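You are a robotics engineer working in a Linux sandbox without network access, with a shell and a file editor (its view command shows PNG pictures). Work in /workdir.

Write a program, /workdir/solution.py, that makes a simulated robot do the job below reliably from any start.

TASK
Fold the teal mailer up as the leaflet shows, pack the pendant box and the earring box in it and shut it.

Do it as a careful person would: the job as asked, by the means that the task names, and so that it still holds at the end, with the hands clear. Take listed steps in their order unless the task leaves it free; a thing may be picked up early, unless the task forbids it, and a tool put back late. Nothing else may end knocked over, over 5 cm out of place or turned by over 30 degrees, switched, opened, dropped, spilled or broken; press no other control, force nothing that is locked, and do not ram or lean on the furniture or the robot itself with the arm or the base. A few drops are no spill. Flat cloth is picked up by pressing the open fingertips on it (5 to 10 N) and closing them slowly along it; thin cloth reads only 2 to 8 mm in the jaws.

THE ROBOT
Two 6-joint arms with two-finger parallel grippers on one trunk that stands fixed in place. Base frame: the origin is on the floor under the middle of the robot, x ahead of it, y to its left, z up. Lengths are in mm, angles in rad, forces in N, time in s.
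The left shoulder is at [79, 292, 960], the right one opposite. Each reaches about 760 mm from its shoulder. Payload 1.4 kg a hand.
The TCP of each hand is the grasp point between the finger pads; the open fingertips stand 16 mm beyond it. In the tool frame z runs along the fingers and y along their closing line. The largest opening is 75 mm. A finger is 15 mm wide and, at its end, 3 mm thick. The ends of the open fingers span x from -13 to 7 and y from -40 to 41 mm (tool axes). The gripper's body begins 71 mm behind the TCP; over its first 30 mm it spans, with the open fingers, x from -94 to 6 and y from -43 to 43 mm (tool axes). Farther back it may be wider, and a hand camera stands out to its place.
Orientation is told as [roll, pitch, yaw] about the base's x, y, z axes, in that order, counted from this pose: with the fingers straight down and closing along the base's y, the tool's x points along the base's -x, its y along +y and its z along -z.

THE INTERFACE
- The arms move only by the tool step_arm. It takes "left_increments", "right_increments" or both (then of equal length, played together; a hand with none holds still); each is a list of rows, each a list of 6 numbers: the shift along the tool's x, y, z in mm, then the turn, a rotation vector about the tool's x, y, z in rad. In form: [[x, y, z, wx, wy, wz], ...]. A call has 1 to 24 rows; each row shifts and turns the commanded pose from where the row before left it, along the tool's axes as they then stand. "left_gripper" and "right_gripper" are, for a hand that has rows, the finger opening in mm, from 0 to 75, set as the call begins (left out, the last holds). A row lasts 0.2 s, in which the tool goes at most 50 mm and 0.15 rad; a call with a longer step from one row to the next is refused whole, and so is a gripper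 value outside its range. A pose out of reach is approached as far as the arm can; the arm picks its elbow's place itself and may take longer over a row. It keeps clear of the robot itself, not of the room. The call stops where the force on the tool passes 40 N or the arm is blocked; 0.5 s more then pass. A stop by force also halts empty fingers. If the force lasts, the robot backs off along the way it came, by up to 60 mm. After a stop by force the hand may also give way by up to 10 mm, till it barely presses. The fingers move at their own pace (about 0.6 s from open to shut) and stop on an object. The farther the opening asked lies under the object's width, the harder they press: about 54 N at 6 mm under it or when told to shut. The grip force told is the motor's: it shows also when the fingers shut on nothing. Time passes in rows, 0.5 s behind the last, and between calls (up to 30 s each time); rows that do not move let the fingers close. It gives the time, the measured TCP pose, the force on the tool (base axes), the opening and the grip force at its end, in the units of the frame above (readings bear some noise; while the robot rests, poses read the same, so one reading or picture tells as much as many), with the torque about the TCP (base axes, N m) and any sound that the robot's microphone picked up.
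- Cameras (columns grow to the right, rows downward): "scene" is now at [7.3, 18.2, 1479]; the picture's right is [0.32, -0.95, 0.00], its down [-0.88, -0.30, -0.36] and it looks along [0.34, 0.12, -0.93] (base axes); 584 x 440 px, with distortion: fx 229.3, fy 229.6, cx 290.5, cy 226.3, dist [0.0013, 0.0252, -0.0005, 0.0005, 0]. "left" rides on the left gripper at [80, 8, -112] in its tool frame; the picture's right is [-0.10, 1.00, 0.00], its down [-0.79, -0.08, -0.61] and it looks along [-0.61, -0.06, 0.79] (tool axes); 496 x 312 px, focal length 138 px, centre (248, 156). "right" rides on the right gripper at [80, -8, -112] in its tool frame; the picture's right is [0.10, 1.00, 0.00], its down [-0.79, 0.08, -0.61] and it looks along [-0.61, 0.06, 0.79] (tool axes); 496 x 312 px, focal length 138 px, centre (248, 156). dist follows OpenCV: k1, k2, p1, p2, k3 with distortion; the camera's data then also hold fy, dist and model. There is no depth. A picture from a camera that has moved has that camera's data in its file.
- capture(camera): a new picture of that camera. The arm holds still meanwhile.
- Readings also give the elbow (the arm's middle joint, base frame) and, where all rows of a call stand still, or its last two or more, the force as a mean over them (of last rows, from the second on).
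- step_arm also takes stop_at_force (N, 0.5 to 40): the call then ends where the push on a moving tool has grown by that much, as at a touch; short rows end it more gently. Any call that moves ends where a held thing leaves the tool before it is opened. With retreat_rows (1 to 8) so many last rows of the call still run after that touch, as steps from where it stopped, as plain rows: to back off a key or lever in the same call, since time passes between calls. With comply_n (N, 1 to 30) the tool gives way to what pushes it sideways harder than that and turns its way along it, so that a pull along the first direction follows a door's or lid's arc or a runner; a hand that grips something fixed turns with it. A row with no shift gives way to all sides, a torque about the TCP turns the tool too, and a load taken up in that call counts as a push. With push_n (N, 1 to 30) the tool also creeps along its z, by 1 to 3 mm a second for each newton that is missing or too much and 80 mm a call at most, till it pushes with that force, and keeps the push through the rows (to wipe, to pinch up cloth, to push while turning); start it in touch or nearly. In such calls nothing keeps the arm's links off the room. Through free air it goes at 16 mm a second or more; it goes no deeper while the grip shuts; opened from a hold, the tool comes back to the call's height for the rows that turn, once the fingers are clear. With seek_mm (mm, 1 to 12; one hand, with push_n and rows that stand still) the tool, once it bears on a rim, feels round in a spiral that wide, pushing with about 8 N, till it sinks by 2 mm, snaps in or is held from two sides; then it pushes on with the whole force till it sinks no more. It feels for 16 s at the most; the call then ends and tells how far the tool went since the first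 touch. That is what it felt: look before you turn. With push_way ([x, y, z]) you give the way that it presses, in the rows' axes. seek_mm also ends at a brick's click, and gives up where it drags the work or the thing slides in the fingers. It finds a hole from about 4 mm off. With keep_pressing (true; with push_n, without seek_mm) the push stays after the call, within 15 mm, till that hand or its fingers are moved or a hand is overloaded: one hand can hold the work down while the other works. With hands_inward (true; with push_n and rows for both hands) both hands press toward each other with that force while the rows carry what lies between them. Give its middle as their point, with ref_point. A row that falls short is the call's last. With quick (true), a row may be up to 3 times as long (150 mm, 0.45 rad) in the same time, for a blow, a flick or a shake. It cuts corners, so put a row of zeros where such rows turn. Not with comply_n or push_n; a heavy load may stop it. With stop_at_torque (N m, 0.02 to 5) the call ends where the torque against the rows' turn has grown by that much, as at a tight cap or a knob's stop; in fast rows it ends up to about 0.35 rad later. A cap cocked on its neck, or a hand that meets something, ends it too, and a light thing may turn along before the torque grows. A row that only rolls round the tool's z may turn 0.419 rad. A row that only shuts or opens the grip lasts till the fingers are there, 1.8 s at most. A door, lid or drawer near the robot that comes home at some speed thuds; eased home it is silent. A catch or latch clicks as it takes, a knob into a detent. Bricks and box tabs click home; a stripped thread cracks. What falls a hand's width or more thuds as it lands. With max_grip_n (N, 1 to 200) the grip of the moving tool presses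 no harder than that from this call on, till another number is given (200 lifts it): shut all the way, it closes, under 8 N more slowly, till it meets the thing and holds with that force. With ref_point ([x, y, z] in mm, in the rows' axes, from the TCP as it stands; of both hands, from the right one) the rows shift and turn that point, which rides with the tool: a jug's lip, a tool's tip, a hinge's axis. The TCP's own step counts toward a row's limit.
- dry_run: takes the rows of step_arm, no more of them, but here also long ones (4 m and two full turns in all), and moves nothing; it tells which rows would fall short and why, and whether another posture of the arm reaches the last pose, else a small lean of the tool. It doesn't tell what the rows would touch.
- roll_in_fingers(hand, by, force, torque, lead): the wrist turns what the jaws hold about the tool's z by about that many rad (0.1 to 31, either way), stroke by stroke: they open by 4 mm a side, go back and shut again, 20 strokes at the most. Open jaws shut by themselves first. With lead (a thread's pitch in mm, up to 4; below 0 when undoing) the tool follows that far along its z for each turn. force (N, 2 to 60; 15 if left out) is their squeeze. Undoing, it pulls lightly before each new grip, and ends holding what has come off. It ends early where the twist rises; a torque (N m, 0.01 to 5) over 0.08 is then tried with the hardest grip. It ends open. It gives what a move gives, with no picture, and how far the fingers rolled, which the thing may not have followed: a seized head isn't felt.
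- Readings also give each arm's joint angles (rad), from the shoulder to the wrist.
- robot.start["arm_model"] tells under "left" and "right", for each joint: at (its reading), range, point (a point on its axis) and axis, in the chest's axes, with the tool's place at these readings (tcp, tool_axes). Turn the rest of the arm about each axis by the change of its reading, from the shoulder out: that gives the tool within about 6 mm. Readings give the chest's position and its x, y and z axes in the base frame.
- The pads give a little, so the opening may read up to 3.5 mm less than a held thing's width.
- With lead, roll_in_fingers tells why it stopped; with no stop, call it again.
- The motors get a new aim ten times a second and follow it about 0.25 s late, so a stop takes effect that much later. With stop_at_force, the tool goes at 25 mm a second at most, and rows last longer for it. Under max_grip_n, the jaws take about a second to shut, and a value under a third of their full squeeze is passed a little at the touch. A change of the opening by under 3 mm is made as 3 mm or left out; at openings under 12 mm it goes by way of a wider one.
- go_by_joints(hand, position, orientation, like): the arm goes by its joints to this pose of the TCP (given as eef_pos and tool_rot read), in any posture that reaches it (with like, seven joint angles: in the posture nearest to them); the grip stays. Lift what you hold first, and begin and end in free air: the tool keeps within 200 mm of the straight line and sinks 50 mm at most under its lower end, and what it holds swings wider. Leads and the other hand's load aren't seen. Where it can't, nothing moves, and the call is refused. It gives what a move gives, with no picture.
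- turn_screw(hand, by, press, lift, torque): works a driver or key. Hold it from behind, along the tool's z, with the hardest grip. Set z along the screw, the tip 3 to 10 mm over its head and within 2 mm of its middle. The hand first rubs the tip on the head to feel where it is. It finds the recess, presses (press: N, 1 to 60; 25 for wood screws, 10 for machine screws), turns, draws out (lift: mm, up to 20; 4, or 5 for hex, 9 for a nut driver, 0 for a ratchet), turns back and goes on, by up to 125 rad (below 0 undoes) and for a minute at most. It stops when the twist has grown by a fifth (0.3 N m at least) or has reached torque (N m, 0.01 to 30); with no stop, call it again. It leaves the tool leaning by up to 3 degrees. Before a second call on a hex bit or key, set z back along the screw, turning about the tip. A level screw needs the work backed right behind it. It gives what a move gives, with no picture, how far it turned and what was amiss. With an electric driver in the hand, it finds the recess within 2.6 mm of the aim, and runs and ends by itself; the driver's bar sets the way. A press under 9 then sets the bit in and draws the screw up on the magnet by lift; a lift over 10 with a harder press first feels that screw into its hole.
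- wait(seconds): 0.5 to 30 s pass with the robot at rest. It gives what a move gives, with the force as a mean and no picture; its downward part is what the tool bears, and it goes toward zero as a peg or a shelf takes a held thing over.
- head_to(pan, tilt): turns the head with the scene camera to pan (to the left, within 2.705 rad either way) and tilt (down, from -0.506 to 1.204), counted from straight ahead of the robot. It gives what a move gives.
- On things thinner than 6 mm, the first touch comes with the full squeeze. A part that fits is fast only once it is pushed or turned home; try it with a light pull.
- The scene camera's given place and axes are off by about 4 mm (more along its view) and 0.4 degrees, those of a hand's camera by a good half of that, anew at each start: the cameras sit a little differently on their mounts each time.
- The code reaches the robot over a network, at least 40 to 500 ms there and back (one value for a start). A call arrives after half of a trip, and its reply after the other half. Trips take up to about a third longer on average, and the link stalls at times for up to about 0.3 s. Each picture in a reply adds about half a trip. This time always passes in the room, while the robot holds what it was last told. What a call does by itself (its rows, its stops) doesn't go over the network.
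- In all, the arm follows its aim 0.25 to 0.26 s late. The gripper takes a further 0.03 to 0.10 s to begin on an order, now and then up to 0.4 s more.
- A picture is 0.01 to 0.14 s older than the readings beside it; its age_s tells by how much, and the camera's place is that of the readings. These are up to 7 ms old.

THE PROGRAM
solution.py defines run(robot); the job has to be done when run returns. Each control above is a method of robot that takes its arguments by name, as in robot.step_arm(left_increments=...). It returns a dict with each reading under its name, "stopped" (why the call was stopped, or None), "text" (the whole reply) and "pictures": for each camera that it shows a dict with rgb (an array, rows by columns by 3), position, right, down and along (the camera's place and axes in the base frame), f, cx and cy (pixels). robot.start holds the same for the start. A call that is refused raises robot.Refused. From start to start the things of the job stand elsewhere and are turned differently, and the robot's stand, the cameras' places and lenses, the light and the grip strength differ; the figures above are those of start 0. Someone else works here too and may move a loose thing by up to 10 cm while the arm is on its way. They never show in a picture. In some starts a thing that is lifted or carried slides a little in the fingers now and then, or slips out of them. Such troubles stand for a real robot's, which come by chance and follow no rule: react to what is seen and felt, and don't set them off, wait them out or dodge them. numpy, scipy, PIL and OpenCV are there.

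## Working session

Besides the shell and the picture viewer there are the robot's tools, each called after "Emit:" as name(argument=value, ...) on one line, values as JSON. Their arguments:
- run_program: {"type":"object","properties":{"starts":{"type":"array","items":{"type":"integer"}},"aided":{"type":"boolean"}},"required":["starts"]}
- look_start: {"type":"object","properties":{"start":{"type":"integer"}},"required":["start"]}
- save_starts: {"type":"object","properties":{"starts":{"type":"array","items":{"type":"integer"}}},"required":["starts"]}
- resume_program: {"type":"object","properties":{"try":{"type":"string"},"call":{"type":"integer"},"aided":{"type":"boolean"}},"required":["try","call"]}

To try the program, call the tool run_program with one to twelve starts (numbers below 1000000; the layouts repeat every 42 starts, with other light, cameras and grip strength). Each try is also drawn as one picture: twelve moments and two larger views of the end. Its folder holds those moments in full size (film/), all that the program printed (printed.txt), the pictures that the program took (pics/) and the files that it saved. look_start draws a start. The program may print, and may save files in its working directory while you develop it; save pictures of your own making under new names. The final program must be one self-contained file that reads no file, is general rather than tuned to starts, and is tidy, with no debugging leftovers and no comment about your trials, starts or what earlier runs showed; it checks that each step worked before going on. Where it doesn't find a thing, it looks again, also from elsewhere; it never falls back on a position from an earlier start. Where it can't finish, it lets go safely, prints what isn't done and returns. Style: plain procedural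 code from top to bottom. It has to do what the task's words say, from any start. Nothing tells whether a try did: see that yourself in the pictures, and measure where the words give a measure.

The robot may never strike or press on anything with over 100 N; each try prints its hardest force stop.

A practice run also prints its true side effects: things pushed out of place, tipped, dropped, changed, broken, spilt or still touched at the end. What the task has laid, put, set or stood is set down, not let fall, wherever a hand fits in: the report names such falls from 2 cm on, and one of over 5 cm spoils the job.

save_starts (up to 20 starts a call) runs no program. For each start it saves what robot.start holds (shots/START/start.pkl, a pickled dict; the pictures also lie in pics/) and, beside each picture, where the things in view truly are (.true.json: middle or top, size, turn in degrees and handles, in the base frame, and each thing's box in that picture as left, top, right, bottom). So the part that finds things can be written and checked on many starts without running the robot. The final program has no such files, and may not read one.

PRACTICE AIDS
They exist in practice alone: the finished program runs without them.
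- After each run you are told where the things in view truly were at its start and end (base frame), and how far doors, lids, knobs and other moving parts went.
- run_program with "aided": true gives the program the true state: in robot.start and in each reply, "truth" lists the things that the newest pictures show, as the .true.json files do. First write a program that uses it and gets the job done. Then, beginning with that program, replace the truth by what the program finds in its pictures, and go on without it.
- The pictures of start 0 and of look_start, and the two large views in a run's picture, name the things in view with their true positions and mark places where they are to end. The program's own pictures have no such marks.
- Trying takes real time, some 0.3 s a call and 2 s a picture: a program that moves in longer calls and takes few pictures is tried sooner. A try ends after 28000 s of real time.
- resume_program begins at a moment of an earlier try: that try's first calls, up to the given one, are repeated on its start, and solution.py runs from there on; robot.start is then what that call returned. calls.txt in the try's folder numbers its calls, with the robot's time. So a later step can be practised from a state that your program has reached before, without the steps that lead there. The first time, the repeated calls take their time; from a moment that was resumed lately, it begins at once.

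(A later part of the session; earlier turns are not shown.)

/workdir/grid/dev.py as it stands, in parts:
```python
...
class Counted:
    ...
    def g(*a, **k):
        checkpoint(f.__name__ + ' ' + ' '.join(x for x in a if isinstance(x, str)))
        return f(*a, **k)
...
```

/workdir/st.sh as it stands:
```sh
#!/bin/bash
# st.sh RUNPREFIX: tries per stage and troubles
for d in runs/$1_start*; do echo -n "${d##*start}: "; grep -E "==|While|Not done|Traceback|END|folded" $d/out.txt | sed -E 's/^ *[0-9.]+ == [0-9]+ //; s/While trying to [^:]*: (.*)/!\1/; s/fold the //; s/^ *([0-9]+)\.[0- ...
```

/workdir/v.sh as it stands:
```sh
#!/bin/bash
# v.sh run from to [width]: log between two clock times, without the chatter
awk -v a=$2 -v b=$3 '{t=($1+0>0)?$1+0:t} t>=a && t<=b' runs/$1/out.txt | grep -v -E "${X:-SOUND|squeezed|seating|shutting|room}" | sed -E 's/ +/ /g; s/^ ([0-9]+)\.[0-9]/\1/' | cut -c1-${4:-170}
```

```bash
cd /workdir; ./st.sh 083 | cut -c1-420
```

```text
14: fmab sb*2 riw liw llw fw*2 bw*2 fllw !left_hand_misse st*2 lbe lfe rbe rfe rlw*3 fllw !hands_cannot_sl fllw !hands_cannot_sl fllw rlw*3 !a_hand_met_some rlw*2 !a_hand_met_some rlw NOTDONE thc END1515
17: fmab sb*2 riw*2 liw llw fw*3 bw !right_hand_miss bw*2 fllw st*2 lbe lfe rbe rfe rlw*4 !a_hand_met_some rlw*4 !a_hand_met_some rlw*2 !a_hand_met_some NOTDONE thc END1341
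23: fmab sb riw liw llw fw*3 !a_hand_met_some fw bw !right_hand_miss bw !right_hand_miss bw*2 fllw st*2 lbe lfe*2 rbe*2 rfe rlw*2 !no_free_way_for rlw !hands_cannot_sl rlw fllw !hands_cannot_sl fllw !hands_cannot_sl fllw !hands_cannot_sl*2 rlw fllw !hands_cannot_sl fllw !hands_cannot_sl fllw !hands_cannot_sl*2 rlw fllw !hands_cannot
32: fmab sb*2 riw liw llw*2 fw*3 bw !right_hand_miss bw !right_hand_miss bw !a_hand_met_some bw*2 !hands_cannot_ge bw fllw st*3 lbe lfe rbe rfe rlw*2 rrw*2 fb pb*2 NOTDONE thc END1515
42: fmab sb !a_hand_met_some !a_pose_was_out_*10 NOTDONE !a_pose_was_out_*4 END203
43: fmab sb*2 riw liw llw fw*3 bw*2 fllw st*2 lbe lfe rbe rfe rlw*2 !no_free_way_for rlw*2 !a_hand_met_some rlw*6 !a_hand_met_some NOTDONE thc END1365
47: fmab sb*2 riw liw llw fw*2 bw !a_hand_met_some bw*2 !a_hand_met_some bw !right_hand_miss bw !right_hand_miss bw fllw st*2 lbe lfe rbe rfe rlw*2 rrw*2 fb pb*2 tf llw rlw sl Tmifpas thc END1481
53: fmab sb*2 riw liw llw fw*3 bw !right_hand_miss bw*2 fllw st*2 lbe lfe !hands_cannot_ge lfe rbe rfe rlw*2 rrw*2 !mailer_has_been rrw !mailer_has_been rrw*2 fb pb*3 llw rlw sl NOTDONE thc END1582
69: fmab sb !a_pose_was_out_*2 sb riw liw llw fw*3 bw*2 fllw st*2 lbe lfe rbe*2 rfe rlw*3 !a_hand_met_some rlw*2 !a_hand_met_some rlw fllw !hands_cannot_sl fllw !hands_cannot_ge fllw !hands_cannot_ge rlw fllw rlw !a_hand_met_some rlw NOTDONE thc END1523
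71: fmab sb*2 riw liw llw*2 fw*2 bw*2 fllw st*2 lbe lfe rbe !hands_cannot_ge rbe rfe rlw*2 rrw*2 fb pb*5 tf llw rlw sl Tmifpas thc END1494
8: fmab sb !a_hand_met_some*4 riw liw llw fw*3 bw !right_hand_miss bw*2 fllw st*2 lbe*2 lfe rbe rfe rlw*2 rrw*2 fb pb*5 tf llw rlw sl Tmifpas thc END1398
81: fmab sb*2 riw liw llw fw*3 bw*2 fllw st*2 lbe lfe rbe rfe rlw*4 !a_hand_met_some rlw*6 NOTDONE thc END1404
```

```bash
cd /workdir
first() { awk -v p="$2" '$0 ~ "== .*" p {print $1; exit}' runs/$1/out.txt; }
for s in 43 17; do t=$(first 083_start$s "roll the left wall"); echo "--- $s"; X=SOUND ./v.sh 083_start$s $t $(echo "$t+175"|bc) 165 | grep -v -E '^[0-9.]+ look [0-9/]+ (WRONG.*)?$'; done
```

```text
--- 43
--- 17bash: bc: command not found
bash: bc: command not found
```

```bash
cd /workdir; cat > g.sh <<'EOF'
#!/bin/bash
# g.sh run "stage" seconds [width] [nth]: log from the nth start of a stage
t=$(awk -v p="$2" -v n=${5:-1} '$0 ~ "== .*" p {if (++k==n) {print int($1); exit}}' runs/$1/out.txt)
echo "--- $1"; X=${X:-SOUND} ./v.sh $1 $t $((t+$3)) 400 | grep -v -E '^[0-9.]+ look [0-9/]+ *$' | sed -E 's/ off \[[^]]*\]//; s/\(the readings.*//; s/; the commanded.*//' | cut -c1-${4:-150}
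EOF
chmod +x g.sh; ./g.sh 083_start43 "roll the left wall" 190; ./g.sh 083_start17 "roll the left wall" 110
```

```text
--- 083_start43
698 look 227/278 rfe 89 WRONG riw 15(11)
698 == 379 roll the left wall
707 look 357/439 WRONG riw 15(11)
707 plan left left outer wall work 13 pin 14
733 pin right (35 1 1|y100 l11>-81) [-1.6, -1.6, 22.7] dz -2.3 roll -0.3
740 push left (-174 0 6|y93 l61>-168) (-147 0 42|y83 l52>-158) (-96 0 50|y102 l48>-170)
750 got (-175 -1 4|y92 l61>-168)(-144 1 46|y82 l54>-158)(-95 2 51|y101 l49>-169) [-2.3, 2.9, 0.9]
 peek lfe 98 lbe 95 low 92 liw 15
757 look 244/327 lfe 88 lbe 90 low 48 
757 == 410 roll the left wall
757 plan left back wall work 2 pin 14
757 plan left back wall work 3 pin 14
782 pin right (132 -18 1|y9 l7>9) [-2.1, 0.1, 22.7] dz -2.2 roll -0.0
788 push left (-75 76 39|y71 l78>170) (-75 70 42|y88 l79>176) (-75 55 46|y66 l62>156)
798 got (-75 76 38|y70 l78>170)(-76 68 43|y87 l79>176)(-72 60 48|y65 l62>157) [-2.3, -0.8, 1.3]
 peek bw 92
805 look 144/182 bw 80 
805 plan left front wall work 14, same pin
While trying to roll the left wall: no free way for the left hand.
822 look 150/189 at 417,45,742,-76 t0 
835 == 447 roll the left wall
835 plan left back wall work 8 pin 14
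854 pin right (131 -1 1|y2 l16>6) [-3.5, -2.2, 26.7] dz -2.8 roll -1.1
862 push left (-73 67 41|y79 l73>163) (-73 63 42|y70 l62>149) (-73 56 44|y74 l35>155)
870 got (-73 67 41|y79 l73>163)(-70 66 43|y69 l62>150)(-71 56 44|y74 l36>157) [3.9, -0.7, -0.7]
 peek bw 93
877 look 139/182 bw 80 
877 plan left front wall work 14, same pin
--- 083_start17
734 look 236/266 fw 81 rfe 84 WRONG rfe 89(84)
734 == 462 roll the left wall
740 look 349/385 WRONG rfe 89(84)
740 plan left left outer wall work 9 pin 14
754 look 254/270 WRONG rfe 89(84)
761 pin right (36 -6 -1|y117 l11>-65) [-0.5, 0.3, 21.9] dz -4.4 roll -0.2
768 look 185/196 WRONG rfe 89(84)
768 push left (-177 1 6|y100 l63>-151) (-149 1 44|y90 l47>-146) (-98 1 53|y43 l38>-162)
779 got (-179 -2 4|y100 l62>-151)(-146 3 48|y89 l49>-146)(-98 2 54|y43 l39>-161) [-2.5, 3.0, 0.9]
 peek lfe 90 lbe 90 low 90 liw 18
784 look 291/349 lfe 84 lbe 80 low 46 WRONG rfe 89(84)
784 == 495 roll the left wall
784 plan left back wall work -14 pin 14
784 plan left back wall work -2 pin 14
784 plan left back wall work -6 pin 14
784 plan left back wall work -11 pin 14
784 plan left back wall work 1 pin 14
784 plan left back wall work 8 pin 14
784 slide [408. 41.4 -68. ] [416.6 42.2 -78. ] 0.0 14.7 6.8
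820 pin right (140 16 -1|y21 l0>123) [-1.3, 0.5, 12.7] dz -3.6 roll -0.5
827 look 224/266 WRONG lfe 91(84)
834 pin left (-42 -6 3|y92 l10>-83) [0.3, 1.4, 9.7] dz -1.0 roll 0.8
835 look 275/340 at 422,40,741,-85 t0 WRONG lfe 91(84)
838 look 266/323 low 44 at 415,39,741,-77 t0 WRONG lfe 91(84)
840 look 270/314 at 413,38,741,-72 t0 WRONG lfe 91(84)
```

```bash
cd /workdir; for s in 43 17 81 14 69 47 71 8 32 53; do echo "--- $s"; grep -E -B3 -A12 "bite left" runs/083_start$s/out.txt | awk '/bite left/{n++} n<=1' | head -13 | grep -E "bite|peek|squeezed|stopped|pin r|SOUND" | sed -E 's/ +/ /g; s/\(the readings.*//; s/WRONG.*//' | cut -c1-125; awk '/bite left/{exit} {for(i=1;i<NF;i++){if($i=="WRONG")break; if($i~/^(fw|bw|l|llw|lfe|lbe|low|liw)$/)v[$i]=$(i+1)}} END{for(k in v)printf "%s %s ",k,v[k]; print ""}' runs/083_start$s/out.txt; done
```

```text
--- 43
 peek fw 93
 923.0 bite left [ 1. 10.6 -6.6 0.3 36.8]
 peek lfe 92 low 90 lwt 21 liw 34
 peek bw 78 lfe 89 lwt 64 liw 99
 944.4 squeezed 8.6 33.6 (-91 -7 14|y90 l11>-89) [0.2, -0.3, -0.3]
 peek lwt 62 liw 117
 peek lwt 60 liw 119
fw 86 llw -5 lfe 88 low 48 l -1 bw 80 liw 15 lbe 90 
--- 17
 890.0 bite left [ 0.8 19.6 0.9 -0.9 32. ]
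 peek lfe 102 lbe 103 low 92 lwt 19 liw 40 at 413,38,743,-72 t1
 peek bw 82 lfe 90 lbe 90 low 90 lwt 72 liw 88 at 413,39,741,-72 t0
 906.5 squeezed 8.4 39.7 (-92 -2 14|y90 l19>-90) [1.2, -2.3, 0.1]
 peek lwt 69 liw 111
 peek lwt 74 liw 106
 peek lwt 76 liw 104
fw 81 llw -6 lfe 84 low 44 l -1 bw 85 liw 18 lbe 80 
--- 81
1019.1 bite left [ 0.8 20.2 0.1 -0.7 38.1]
 peek lfe 90 lbe 90 low 90 lwt 20 liw 39
 peek fw 91 bw 83 lwt 78 liw 86
1034.0 squeezed 8.8 23.6 (-91 0 15|y90 l20>-89) [0.3, 0.9, -0.7]
 peek lwt 69 liw 111
 peek lwt 72 liw 108
 peek lwt 74 liw 106
fw 93 llw -5 lfe 88 low 45 l -0 bw 86 liw 16 lbe 85 
--- 14
 901.5 pin right (132 -11 -3|y8 l8>21) [-2.4, 0.3, 23.9] dz -6.3 roll -1.4
 911.5 bite left [ 0.1 28.4 -1.4 0.7 38.1]
 peek lfe 90 lbe 90 low 90 lwt 14 liw 44 llw 54 at 420,49,743,-79 t1
 peek bw 68 lwt 32 liw 127 at 420,49,741,-79 t0
 930.2 squeezed 8.7 29.5 (-91 3 18|y89 l29>-90) [-0.4, 0.8, -0.1]
 peek lwt 56 liw 124
 peek lwt 58 liw 122
 peek at 418,49,741,-78 t0
fw 93 llw 13 lfe 88 low 50 l 0 bw 91 liw 20 lbe 87 
--- 69
 887.9 bite left [ 0.2 13.5 -0.1 0.7 37.8]
 peek lfe 90 lbe 90 low 90 lwt 23 liw 34
 peek bw 77 lwt 61 liw 103
 903.9 squeezed 8.6 26.5 (-91 1 15|y90 l14>-90) [-2.6, 0.5, 0.6]
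 peek lwt 59 liw 120
 peek bw 78
fw 91 llw -5 lfe 88 low 44 l 1 bw 80 liw 15 lbe 83 
--- 47
1053.6 bite left [ 0. 13. -10.9 -0.2 37.5]
 peek lfe 90 low 90 lwt 17 liw 42
 peek bw 83 lwt 88 liw 75
1071.5 squeezed 8.8 19.7 (-91 -11 14|y90 l13>-88) [1.1, 2.0, 4.4]
 peek lwt 69 liw 111
 peek lwt 79 liw 102
1077.1 SOUND heard: click
fw 87 llw -6 lfe 86 low 47 l -1 bw 85 liw 18 lbe 85 
--- 71
 peek fw 93 lfe 88
 912.6 bite left [ 0.9 21.6 -0.7 -0.4 39. ]
 peek lfe 90 low 90 lwt 21 liw 35
 peek fw 91 bw 85 lwt 94 liw 68
 932.4 squeezed 8.7 34.0 (-91 0 16|y90 l22>-90) [-3.3, 2.0, 0.7]
 peek lwt 70 liw 110
 peek lwt 79 liw 102
 935.5 SOUND heard: click
fw 93 llw -6 lfe 88 low 48 l -0 bw 88 liw 16 lbe 89 
--- 8
 899.2 bite left [ 1. 20.4 -0.1 -0.8 37.8]
 peek lfe 90 lbe 90 low 90 lwt 21 liw 35
 peek bw 85 lwt 93 liw 69
 915.8 squeezed 8.7 36.3 (-89 -1 14|y90 l20>-91) [2.1, -0.9, 5.9]
 peek fw 89 lwt 69 liw 111
 peek lwt 79 liw 101
 918.6 SOUND heard: click
fw 90 llw -5 lfe 86 low 44 l -1 bw 86 liw 15 lbe 82 
--- 32
 peek fw 89
1344.7 bite left [ 0.5 20.3 -0.1 -1.7 39.5]
 peek lfe 90 lbe 90 low 90 lwt 29 liw 26
 peek bw 84 lwt 92 liw 70 at 377,45,741,-87 t0
1363.1 squeezed 8.8 18.5 (-91 -0 14|y90 l20>-91) [-0.3, 2.5, 0.7]
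 peek lwt 70 liw 110
1363.1 SOUND heard: click
 peek lwt 80 liw 100
fw 84 llw -4 lfe 84 low 46 l -1 bw 88 liw 11 lbe 84 
--- 53
 peek fw 93 lfe 88
 984.5 bite left [ 0.5 22. 0.9 -0.2 38. ]
 peek lfe 90 lbe 90 low 90 lwt 20 liw 39
 peek fw 91 bw 84 lwt 80 liw 84
1002.8 squeezed 8.6 26.2 (-89 1 13|y90 l22>-90) [0.4, 0.7, -0.2]
 peek lwt 70 liw 110
 peek lwt 75 liw 106
 peek lwt 77 liw 103
fw 93 llw -3 lfe 88 low 45 l 0 bw 87 liw 16 lbe 83 
```

```bash
cd /workdir; for s in 43 17 81 53 71; do echo "--- $s"; awk '/bite left/{n++} n==1' runs/083_start$s/out.txt | awk '/==/{exit} 1' | grep -E "peek|squeezed|seating|stopped|SOUND|look" | sed -E 's/ +/ /g; s/\(the readings.*//' | tr '\n' '|' | sed -E 's/\| [0-9.]+ (seating|squeezed)/\n \1/g' | tail -n +2 | cut -c1-190; echo; done
```

```text
--- 43
 squeezed 8.6 33.6 (-91 -7 14|y90 l11>-89) [0.2, -0.3, -0.3]| peek lwt 62 liw 117
 seating 12.0 15.8 (-91 -9 12|y90 l12>-56) [-3.2, 7.6, 9.2]
 seating 9.1 13.6 (-92 -8 11|y90 l11>-103) [2.4, -3.1, 9.5]
 seating 13.9 18.0 (-92 -9 11|y90 l14>-47) [-1.1, 6.7, 9.6]
 seating 9.3 17.2 (-92 -8 9|y90 l11>-106) [1.9, -4.7, 2.5]| peek lwt 60 liw 119
 seating 12.9 17.4 (-91 -9 12|y90 l13>-48) [-3.8, 9.1, 10.2]| 967.7 look 244/285 lfe 88 lbe 87 low 51 lwt 36 liw 71 WRONG lbe 92(87) lwt 53(36) liw 56(71)|

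--- 17
 squeezed 8.4 39.7 (-92 -2 14|y90 l19>-90) [1.2, -2.3, 0.1]| peek lwt 69 liw 111
 seating 11.2 19.9 (-93 -6 12|y90 l20>-71) [1.4, 7.5, 11.3]| peek lwt 74 liw 106
 seating 9.6 16.2 (-95 -4 11|y90 l20>-98) [3.5, -5.7, 4.0]
 seating 13.4 19.6 (-94 -5 11|y90 l21>-66) [3.3, 3.4, 10.4]| peek lwt 76 liw 104
 seating 10.4 18.8 (-95 -5 10|y90 l20>-101) [4.5, -7.0, 1.2]| peek lwt 72 liw 107
 seating 12.6 18.8 (-94 -7 11|y90 l20>-66) [-0.9, 5.9, 8.2]| peek lwt 76 liw 104| 926.3 look 265/314 lfe 84 lbe 80 low 51 lwt 44 liw 63 WRONG lwt 54(44) liw 55(63)|

--- 81

--- 53

--- 71
 squeezed 8.7 34.0 (-91 0 16|y90 l22>-90) [-3.3, 2.0, 0.7]| peek lwt 70 liw 110
 seating 11.8 16.7 (-91 -3 14|y90 l22>-74) [0.9, 6.7, 12.9]| peek lwt 79 liw 102| 935.5 SOUND heard: click
 seating 9.3 16.5 (-93 -1 13|y90 l22>-97) [5.1, -4.5, 4.6]| 943.8 look 225/284 liw 100 |
```

```bash
cd /workdir; cat > tr.sh <<'EOF'
#!/bin/bash
# tr.sh run key...: true values of these creases over the stages
r=$1; shift
awk -v keys="$*" 'BEGIN{n=split(keys,K," "); for(i=1;i<=n;i++)k[K[i]]=1} /==/{s=""; for(i=4;i<=NF;i++) if($i!="the") s=s substr($i,1,1); st=s; next} /^While/{printf "! "} /peek|look/{o=""; for(i=1;i<NF;i++){if($i=="WRONG")break; if($i in k)o=o $i ($1=="peek"?"^":"=") $(i+1) " "} if(o!=""){ if(st!=last){printf "[%s] ", st; last=st}; printf "%s", o}} END{print ""}' runs/$r/out.txt
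EOF
chmod +x tr.sh; for s in 43 69 17 81 14 53 47 8; do echo -n "$s: "; ./tr.sh 083_start$s bw fw | cut -c1-520; done
```

```text
43: [ffw] fw=7 fw=15 fw^147 fw=86 [fbw] bw^94 bw=44 bw^88 bw=80 [flbe] bw=66 bw^61 [flfe] fw^76 [frbe] bw^66 [rlw] bw^92 bw=80 ! bw^93 bw=80 fw^93 fw=86 bw^78 bw^84 ! bw=79 bw^93 bw=79 bw^77 bw^79 bw^76 bw^78 bw^76 bw^78 bw^76 bw^77 bw^81 ! bw=74 [thc] fw=85 bw=74 
69: ! ! [ffw] fw=14 fw=24 fw^157 fw=91 [fbw] bw^95 bw=45 bw^149 bw=87 [fllw] fw=79 [flbe] bw=80 bw^74 [flfe] fw^77 fw=75 [frbe] bw^56 bw=58 bw=60 [frfe] fw^78 [rlw] bw^93 bw=80 fw^93 fw=91 bw^77 bw^78 bw^82 ! bw=79 bw^91 bw=79 fw^89 ! bw=76 ! [fllw] bw=70 fw=73 ! ! bw^90 bw=77 fw^93 fw=91 bw^76 bw^78 bw=75 bw^93 bw=77 bw^76 bw^77 [rlw] bw^79 ! bw=75 [thc] fw=90 bw=75 
17: [ffw] fw=16 fw=24 fw^161 fw=94 ! [fbw] bw^98 bw=47 fw^90 bw^147 bw=85 [fllw] fw=86 bw^84 [flbe] bw=81 bw^75 [flfe] fw^80 [frbe] bw=73 bw^70 [frfe] fw^83 fw=81 [rlw] bw^90 bw=85 bw^82 bw^86 ! bw=84 bw^77 bw^93 bw=84 fw^82 bw^81 bw^77 bw^78 bw^81 ! bw^93 bw=84 bw^82 bw^86 ! bw=81 [thc] fw=84 bw=81 
81: [ffw] fw=5 fw=18 fw^158 fw=91 [fbw] bw^94 bw=44 bw=42 fw^85 bw^149 bw=86 [fllw] fw=82 [flbe] fw=83 bw=75 [flfe] bw=73 fw^80 [frbe] bw^71 [frfe] fw^77 [rlw] fw=81 fw=78 fw=75 bw^93 bw=86 fw^93 fw^91 bw^83 bw^79 bw^86 ! bw=83 bw^76 bw^78 bw^73 fw^89 fw=86 bw=70 [thc] fw=87 bw=70 
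14: [ffw] fw=14 fw^160 fw=92 [fbw] bw^97 bw=46 bw^153 bw=90 ! [fllw] fw=80 bw=86 [flbe] bw^78 [frbe] bw=76 [rlw] fw=78 bw=74 bw^93 bw=91 fw^93 bw^68 ! ! [fllw] fw=88 bw=71 fw=82 bw=73 bw^93 bw=91 bw^88 [rlw] fw^87 fw^90 bw^84 bw^81 ! bw=82 bw^77 bw^93 bw=90 ! [thc] fw=91 bw=90 
53: [ffw] fw=12 fw=23 fw^160 fw=93 ! [fbw] fw=92 bw^97 bw=44 bw^149 bw=87 [fllw] fw=80 [flbe] fw=86 bw=84 bw^71 ! [flfe] fw^80 [frfe] fw=77 [rlw] bw^93 bw=87 fw^93 fw^91 bw^84 [rrw] bw=88 ! ! [fllw] fw=90 [frlw] fw=91 bw=90 fw^89 [thc] fw=89 bw=89 
47: [ffw] fw=18 fw^148 fw=87 ! [fbw] bw^91 bw=44 ! ! bw=42 ! bw^146 bw=85 [fllw] fw=80 [stwr] bw=80 bw=78 [flbe] bw^72 [flfe] fw^74 [frbe] bw^73 bw=70 [frfe] fw^72 [rlw] bw^93 bw=85 fw^91 fw=87 bw^83 bw=88 [rrw] fw=88 [ftf] bw^86 bw=89 [sl] bw^91 [thc] fw=89 bw=91 
8: ! ! ! ! [ffw] fw=5 fw=18 fw^154 fw=90 ! [fbw] fw=88 bw^96 bw=46 bw^148 bw=86 [fllw] fw=79 [flbe] bw=82 bw^80 bw^71 [flfe] fw^78 [frbe] bw^65 [rlw] bw^93 bw=86 fw^93 fw=90 bw^85 fw^89 [rrw] bw=88 [sl] bw^91 [thc] fw=89 bw=91 
```

```bash
cd /workdir; ./g.sh 083_start47 "fold the back wall" 330 135 | grep -v -E '^[0-9.]+ look [0-9/]+ WRONG' | sed -E 's/WRONG.*//'
```

```text
--- 083_start47
331 look 331/376 fw 87 lfe -14 rfe -11 
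331 == 196 fold the back wall
331 plan left lid work 11 pin 6
361 pin right (26 8 -6|y91 l40>-90) [-2.2, -3.9, 26.8] dz -9.4 roll -0.4
368 push left (-97 163 5|y87 l62>-177) (-77 137 74|y79 l78>176) (-77 47 113|y89 l63>-173)
374 stopped: stopped in row 8 (right hand): the force on the tool passed its limit at 40 N 
While trying to fold the back wall: a hand met something.
377 look 137/189 llw 16 at 398,77,742,-62 t0 
388 == 228 fold the back wall
388 plan left lid work 11 pin 5
408 pin right (52 5 -5|y90 l38>-90) [-1.1, -2.3, 24.6] dz -7.1 roll -0.1
415 push left (-98 164 5|y94 l61>-175) (-78 137 75|y65 l73>157) (-78 45 114|y53 l48>147)
426 got (-99 161 3|y93 l61>-176)(-78 141 66|y63 l71>157)(-78 52 112|y52 l48>150) [6.0, 6.9, 4.8]
 peek bw 91 l 6 llw 18 row 2
432 look 95/158 bw 44 l 1 
432 == 252 fold the back wall
432 plan left lid work 2 pin 4
447 look 140/174 at 400,78,742,-62 t0 
456 stopped: stopped in row 2 (right hand): the force on the tool passed its limit at 44 N 
While trying to fold the back wall: a hand met something.
459 look 150/209 at 399,76,744,-62 t2 
475 == 276 fold the back wall
475 plan left lid work 2 pin 2
475 plan left lid work -2 pin 3
475 plan left lid work 0 pin 4
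475 plan left lid work -1 pin 2
475 plan left lid work -1 pin 5
475 plan left lid work 2 pin 2
475 plan left lid work -2 pin 5
475 plan left lid work -6 pin 3
475 plan left lid work -2 pin 2
475 plan left lid work -5 pin 4
475 plan left lid work -15 pin 4
475 plan left lid work 4 pin -0
475 plan left lid work 2 pin 4
475 plan left lid work 1 pin 5
475 plan left lid work -1 pin 1
519 pin right (148 -16 -7|y-6 l23>0) [-10.8, 1.0, 35.5] dz -11.0 roll -1.5
While trying to fold the back wall: the right hand missed the card.
522 look 286/318 bw 42 at 401,72,745,-62 t3 
530 == 296 fold the back wall
530 plan left lid work -8 pin 4
530 plan left lid work -6 pin 2
530 plan left lid work -3 pin 3
530 plan left lid work 0 pin 5
530 plan left lid work -3 pin 4
530 plan left lid work 1 pin 4
530 plan left lid work -10 pin 4
530 plan left lid work -15 pin 1
530 plan left lid work -7 pin 3
530 plan left lid work -4 pin 4
530 plan left lid work -19 pin 4
530 plan left lid work 2 pin 4
530 plan left lid work -2 pin 3
530 plan left lid work -1 pin 4
530 plan left lid work -2 pin 4
573 pin right (147 -15 -6|y-7 l23>3) [-11.6, 0.2, 35.7] dz -11.0 roll -2.5
While trying to fold the back wall: the right hand missed the card.
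577 look 284/306 at 402,70,744,-62 t3 
587 == 315 fold the back wall
587 plan left lid work -3 pin 3
587 plan left lid work -1 pin 0
587 plan left lid work 2 pin 3
587 plan left lid work -1 pin 0
587 plan left lid work -7 pin 2
587 plan left lid work 1 pin 2
587 plan left lid work -6 pin 1
587 plan left lid work -2 pin 3
587 plan left lid work -10 pin 2
587 plan left lid work -8 pin 3
587 plan left lid work -19 pin 3
587 plan left lid work 2 pin 4
587 plan left lid work 1 pin 2
587 plan left lid work -6 pin 2
587 plan left lid work -3 pin 3
630 pin right (146 -20 -1|y-2 l20>1) [-3.7, -2.0, 24.7] dz -4.6 roll -0.7
641 look 95/114 row -0 rwt 5 riw 21 at 402,71,741,-62 t0 
641 push left (-66 116 47|y68 l76>153) (-66 58 72|y70 l73>161) (-66 -2 30|y102 l66>171)
653 got (-67 113 46|y68 l76>153)(-68 54 73|y69 l73>161)(-63 1 41|y100 l68>171) [8.0, 1.7, 19.2]
 peek bw 146 l 5 lbe -21 llw 14 rbe -24
660 look 101/147 bw 85 l 1 lbe -9 rbe -10 
660 == 342 flatten the left lid wing
660 plan left left lid wing work 8, same pin
```

```bash
cd /workdir; ls; wc -l kin.py model.py motion.py vision.py things.py ops.py pack.py main.py dev.py; cat b.sh
```

```text
__pycache__
b.sh
cal0.py
calls.sh
colfit.py
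corners.pkl
crop.py
dev.py
embed.py
fake.py
fit0.py
fs.sh
g.sh
grid
kin.py
lib.py
logpics.py
logv.py
main.py
mk.sh
model.py
mont.py
motion.py
off.py
old
ops.py
out.sh
outs.sh
pack.py
pics
plot.py
prim.py
rp.py
runs
shots
show.sh
solution.py
spheres.npy
st.sh
start0
state.py
things.py
tmp
tr.sh
util.py
v.sh
vision.py
vt.py
w.sh
x0.py
x1.py
x2.py
x3.py
   114 kin.py
   205 model.py
   241 motion.py
   337 vision.py
   101 things.py
   818 ops.py
   221 pack.py
   285 main.py
   134 dev.py
  2456 total
#!/bin/bash
cd /workdir; ./mk.sh kin.py model.py motion.py vision.py things.py ops.py pack.py main.py dev.py "$@"
```

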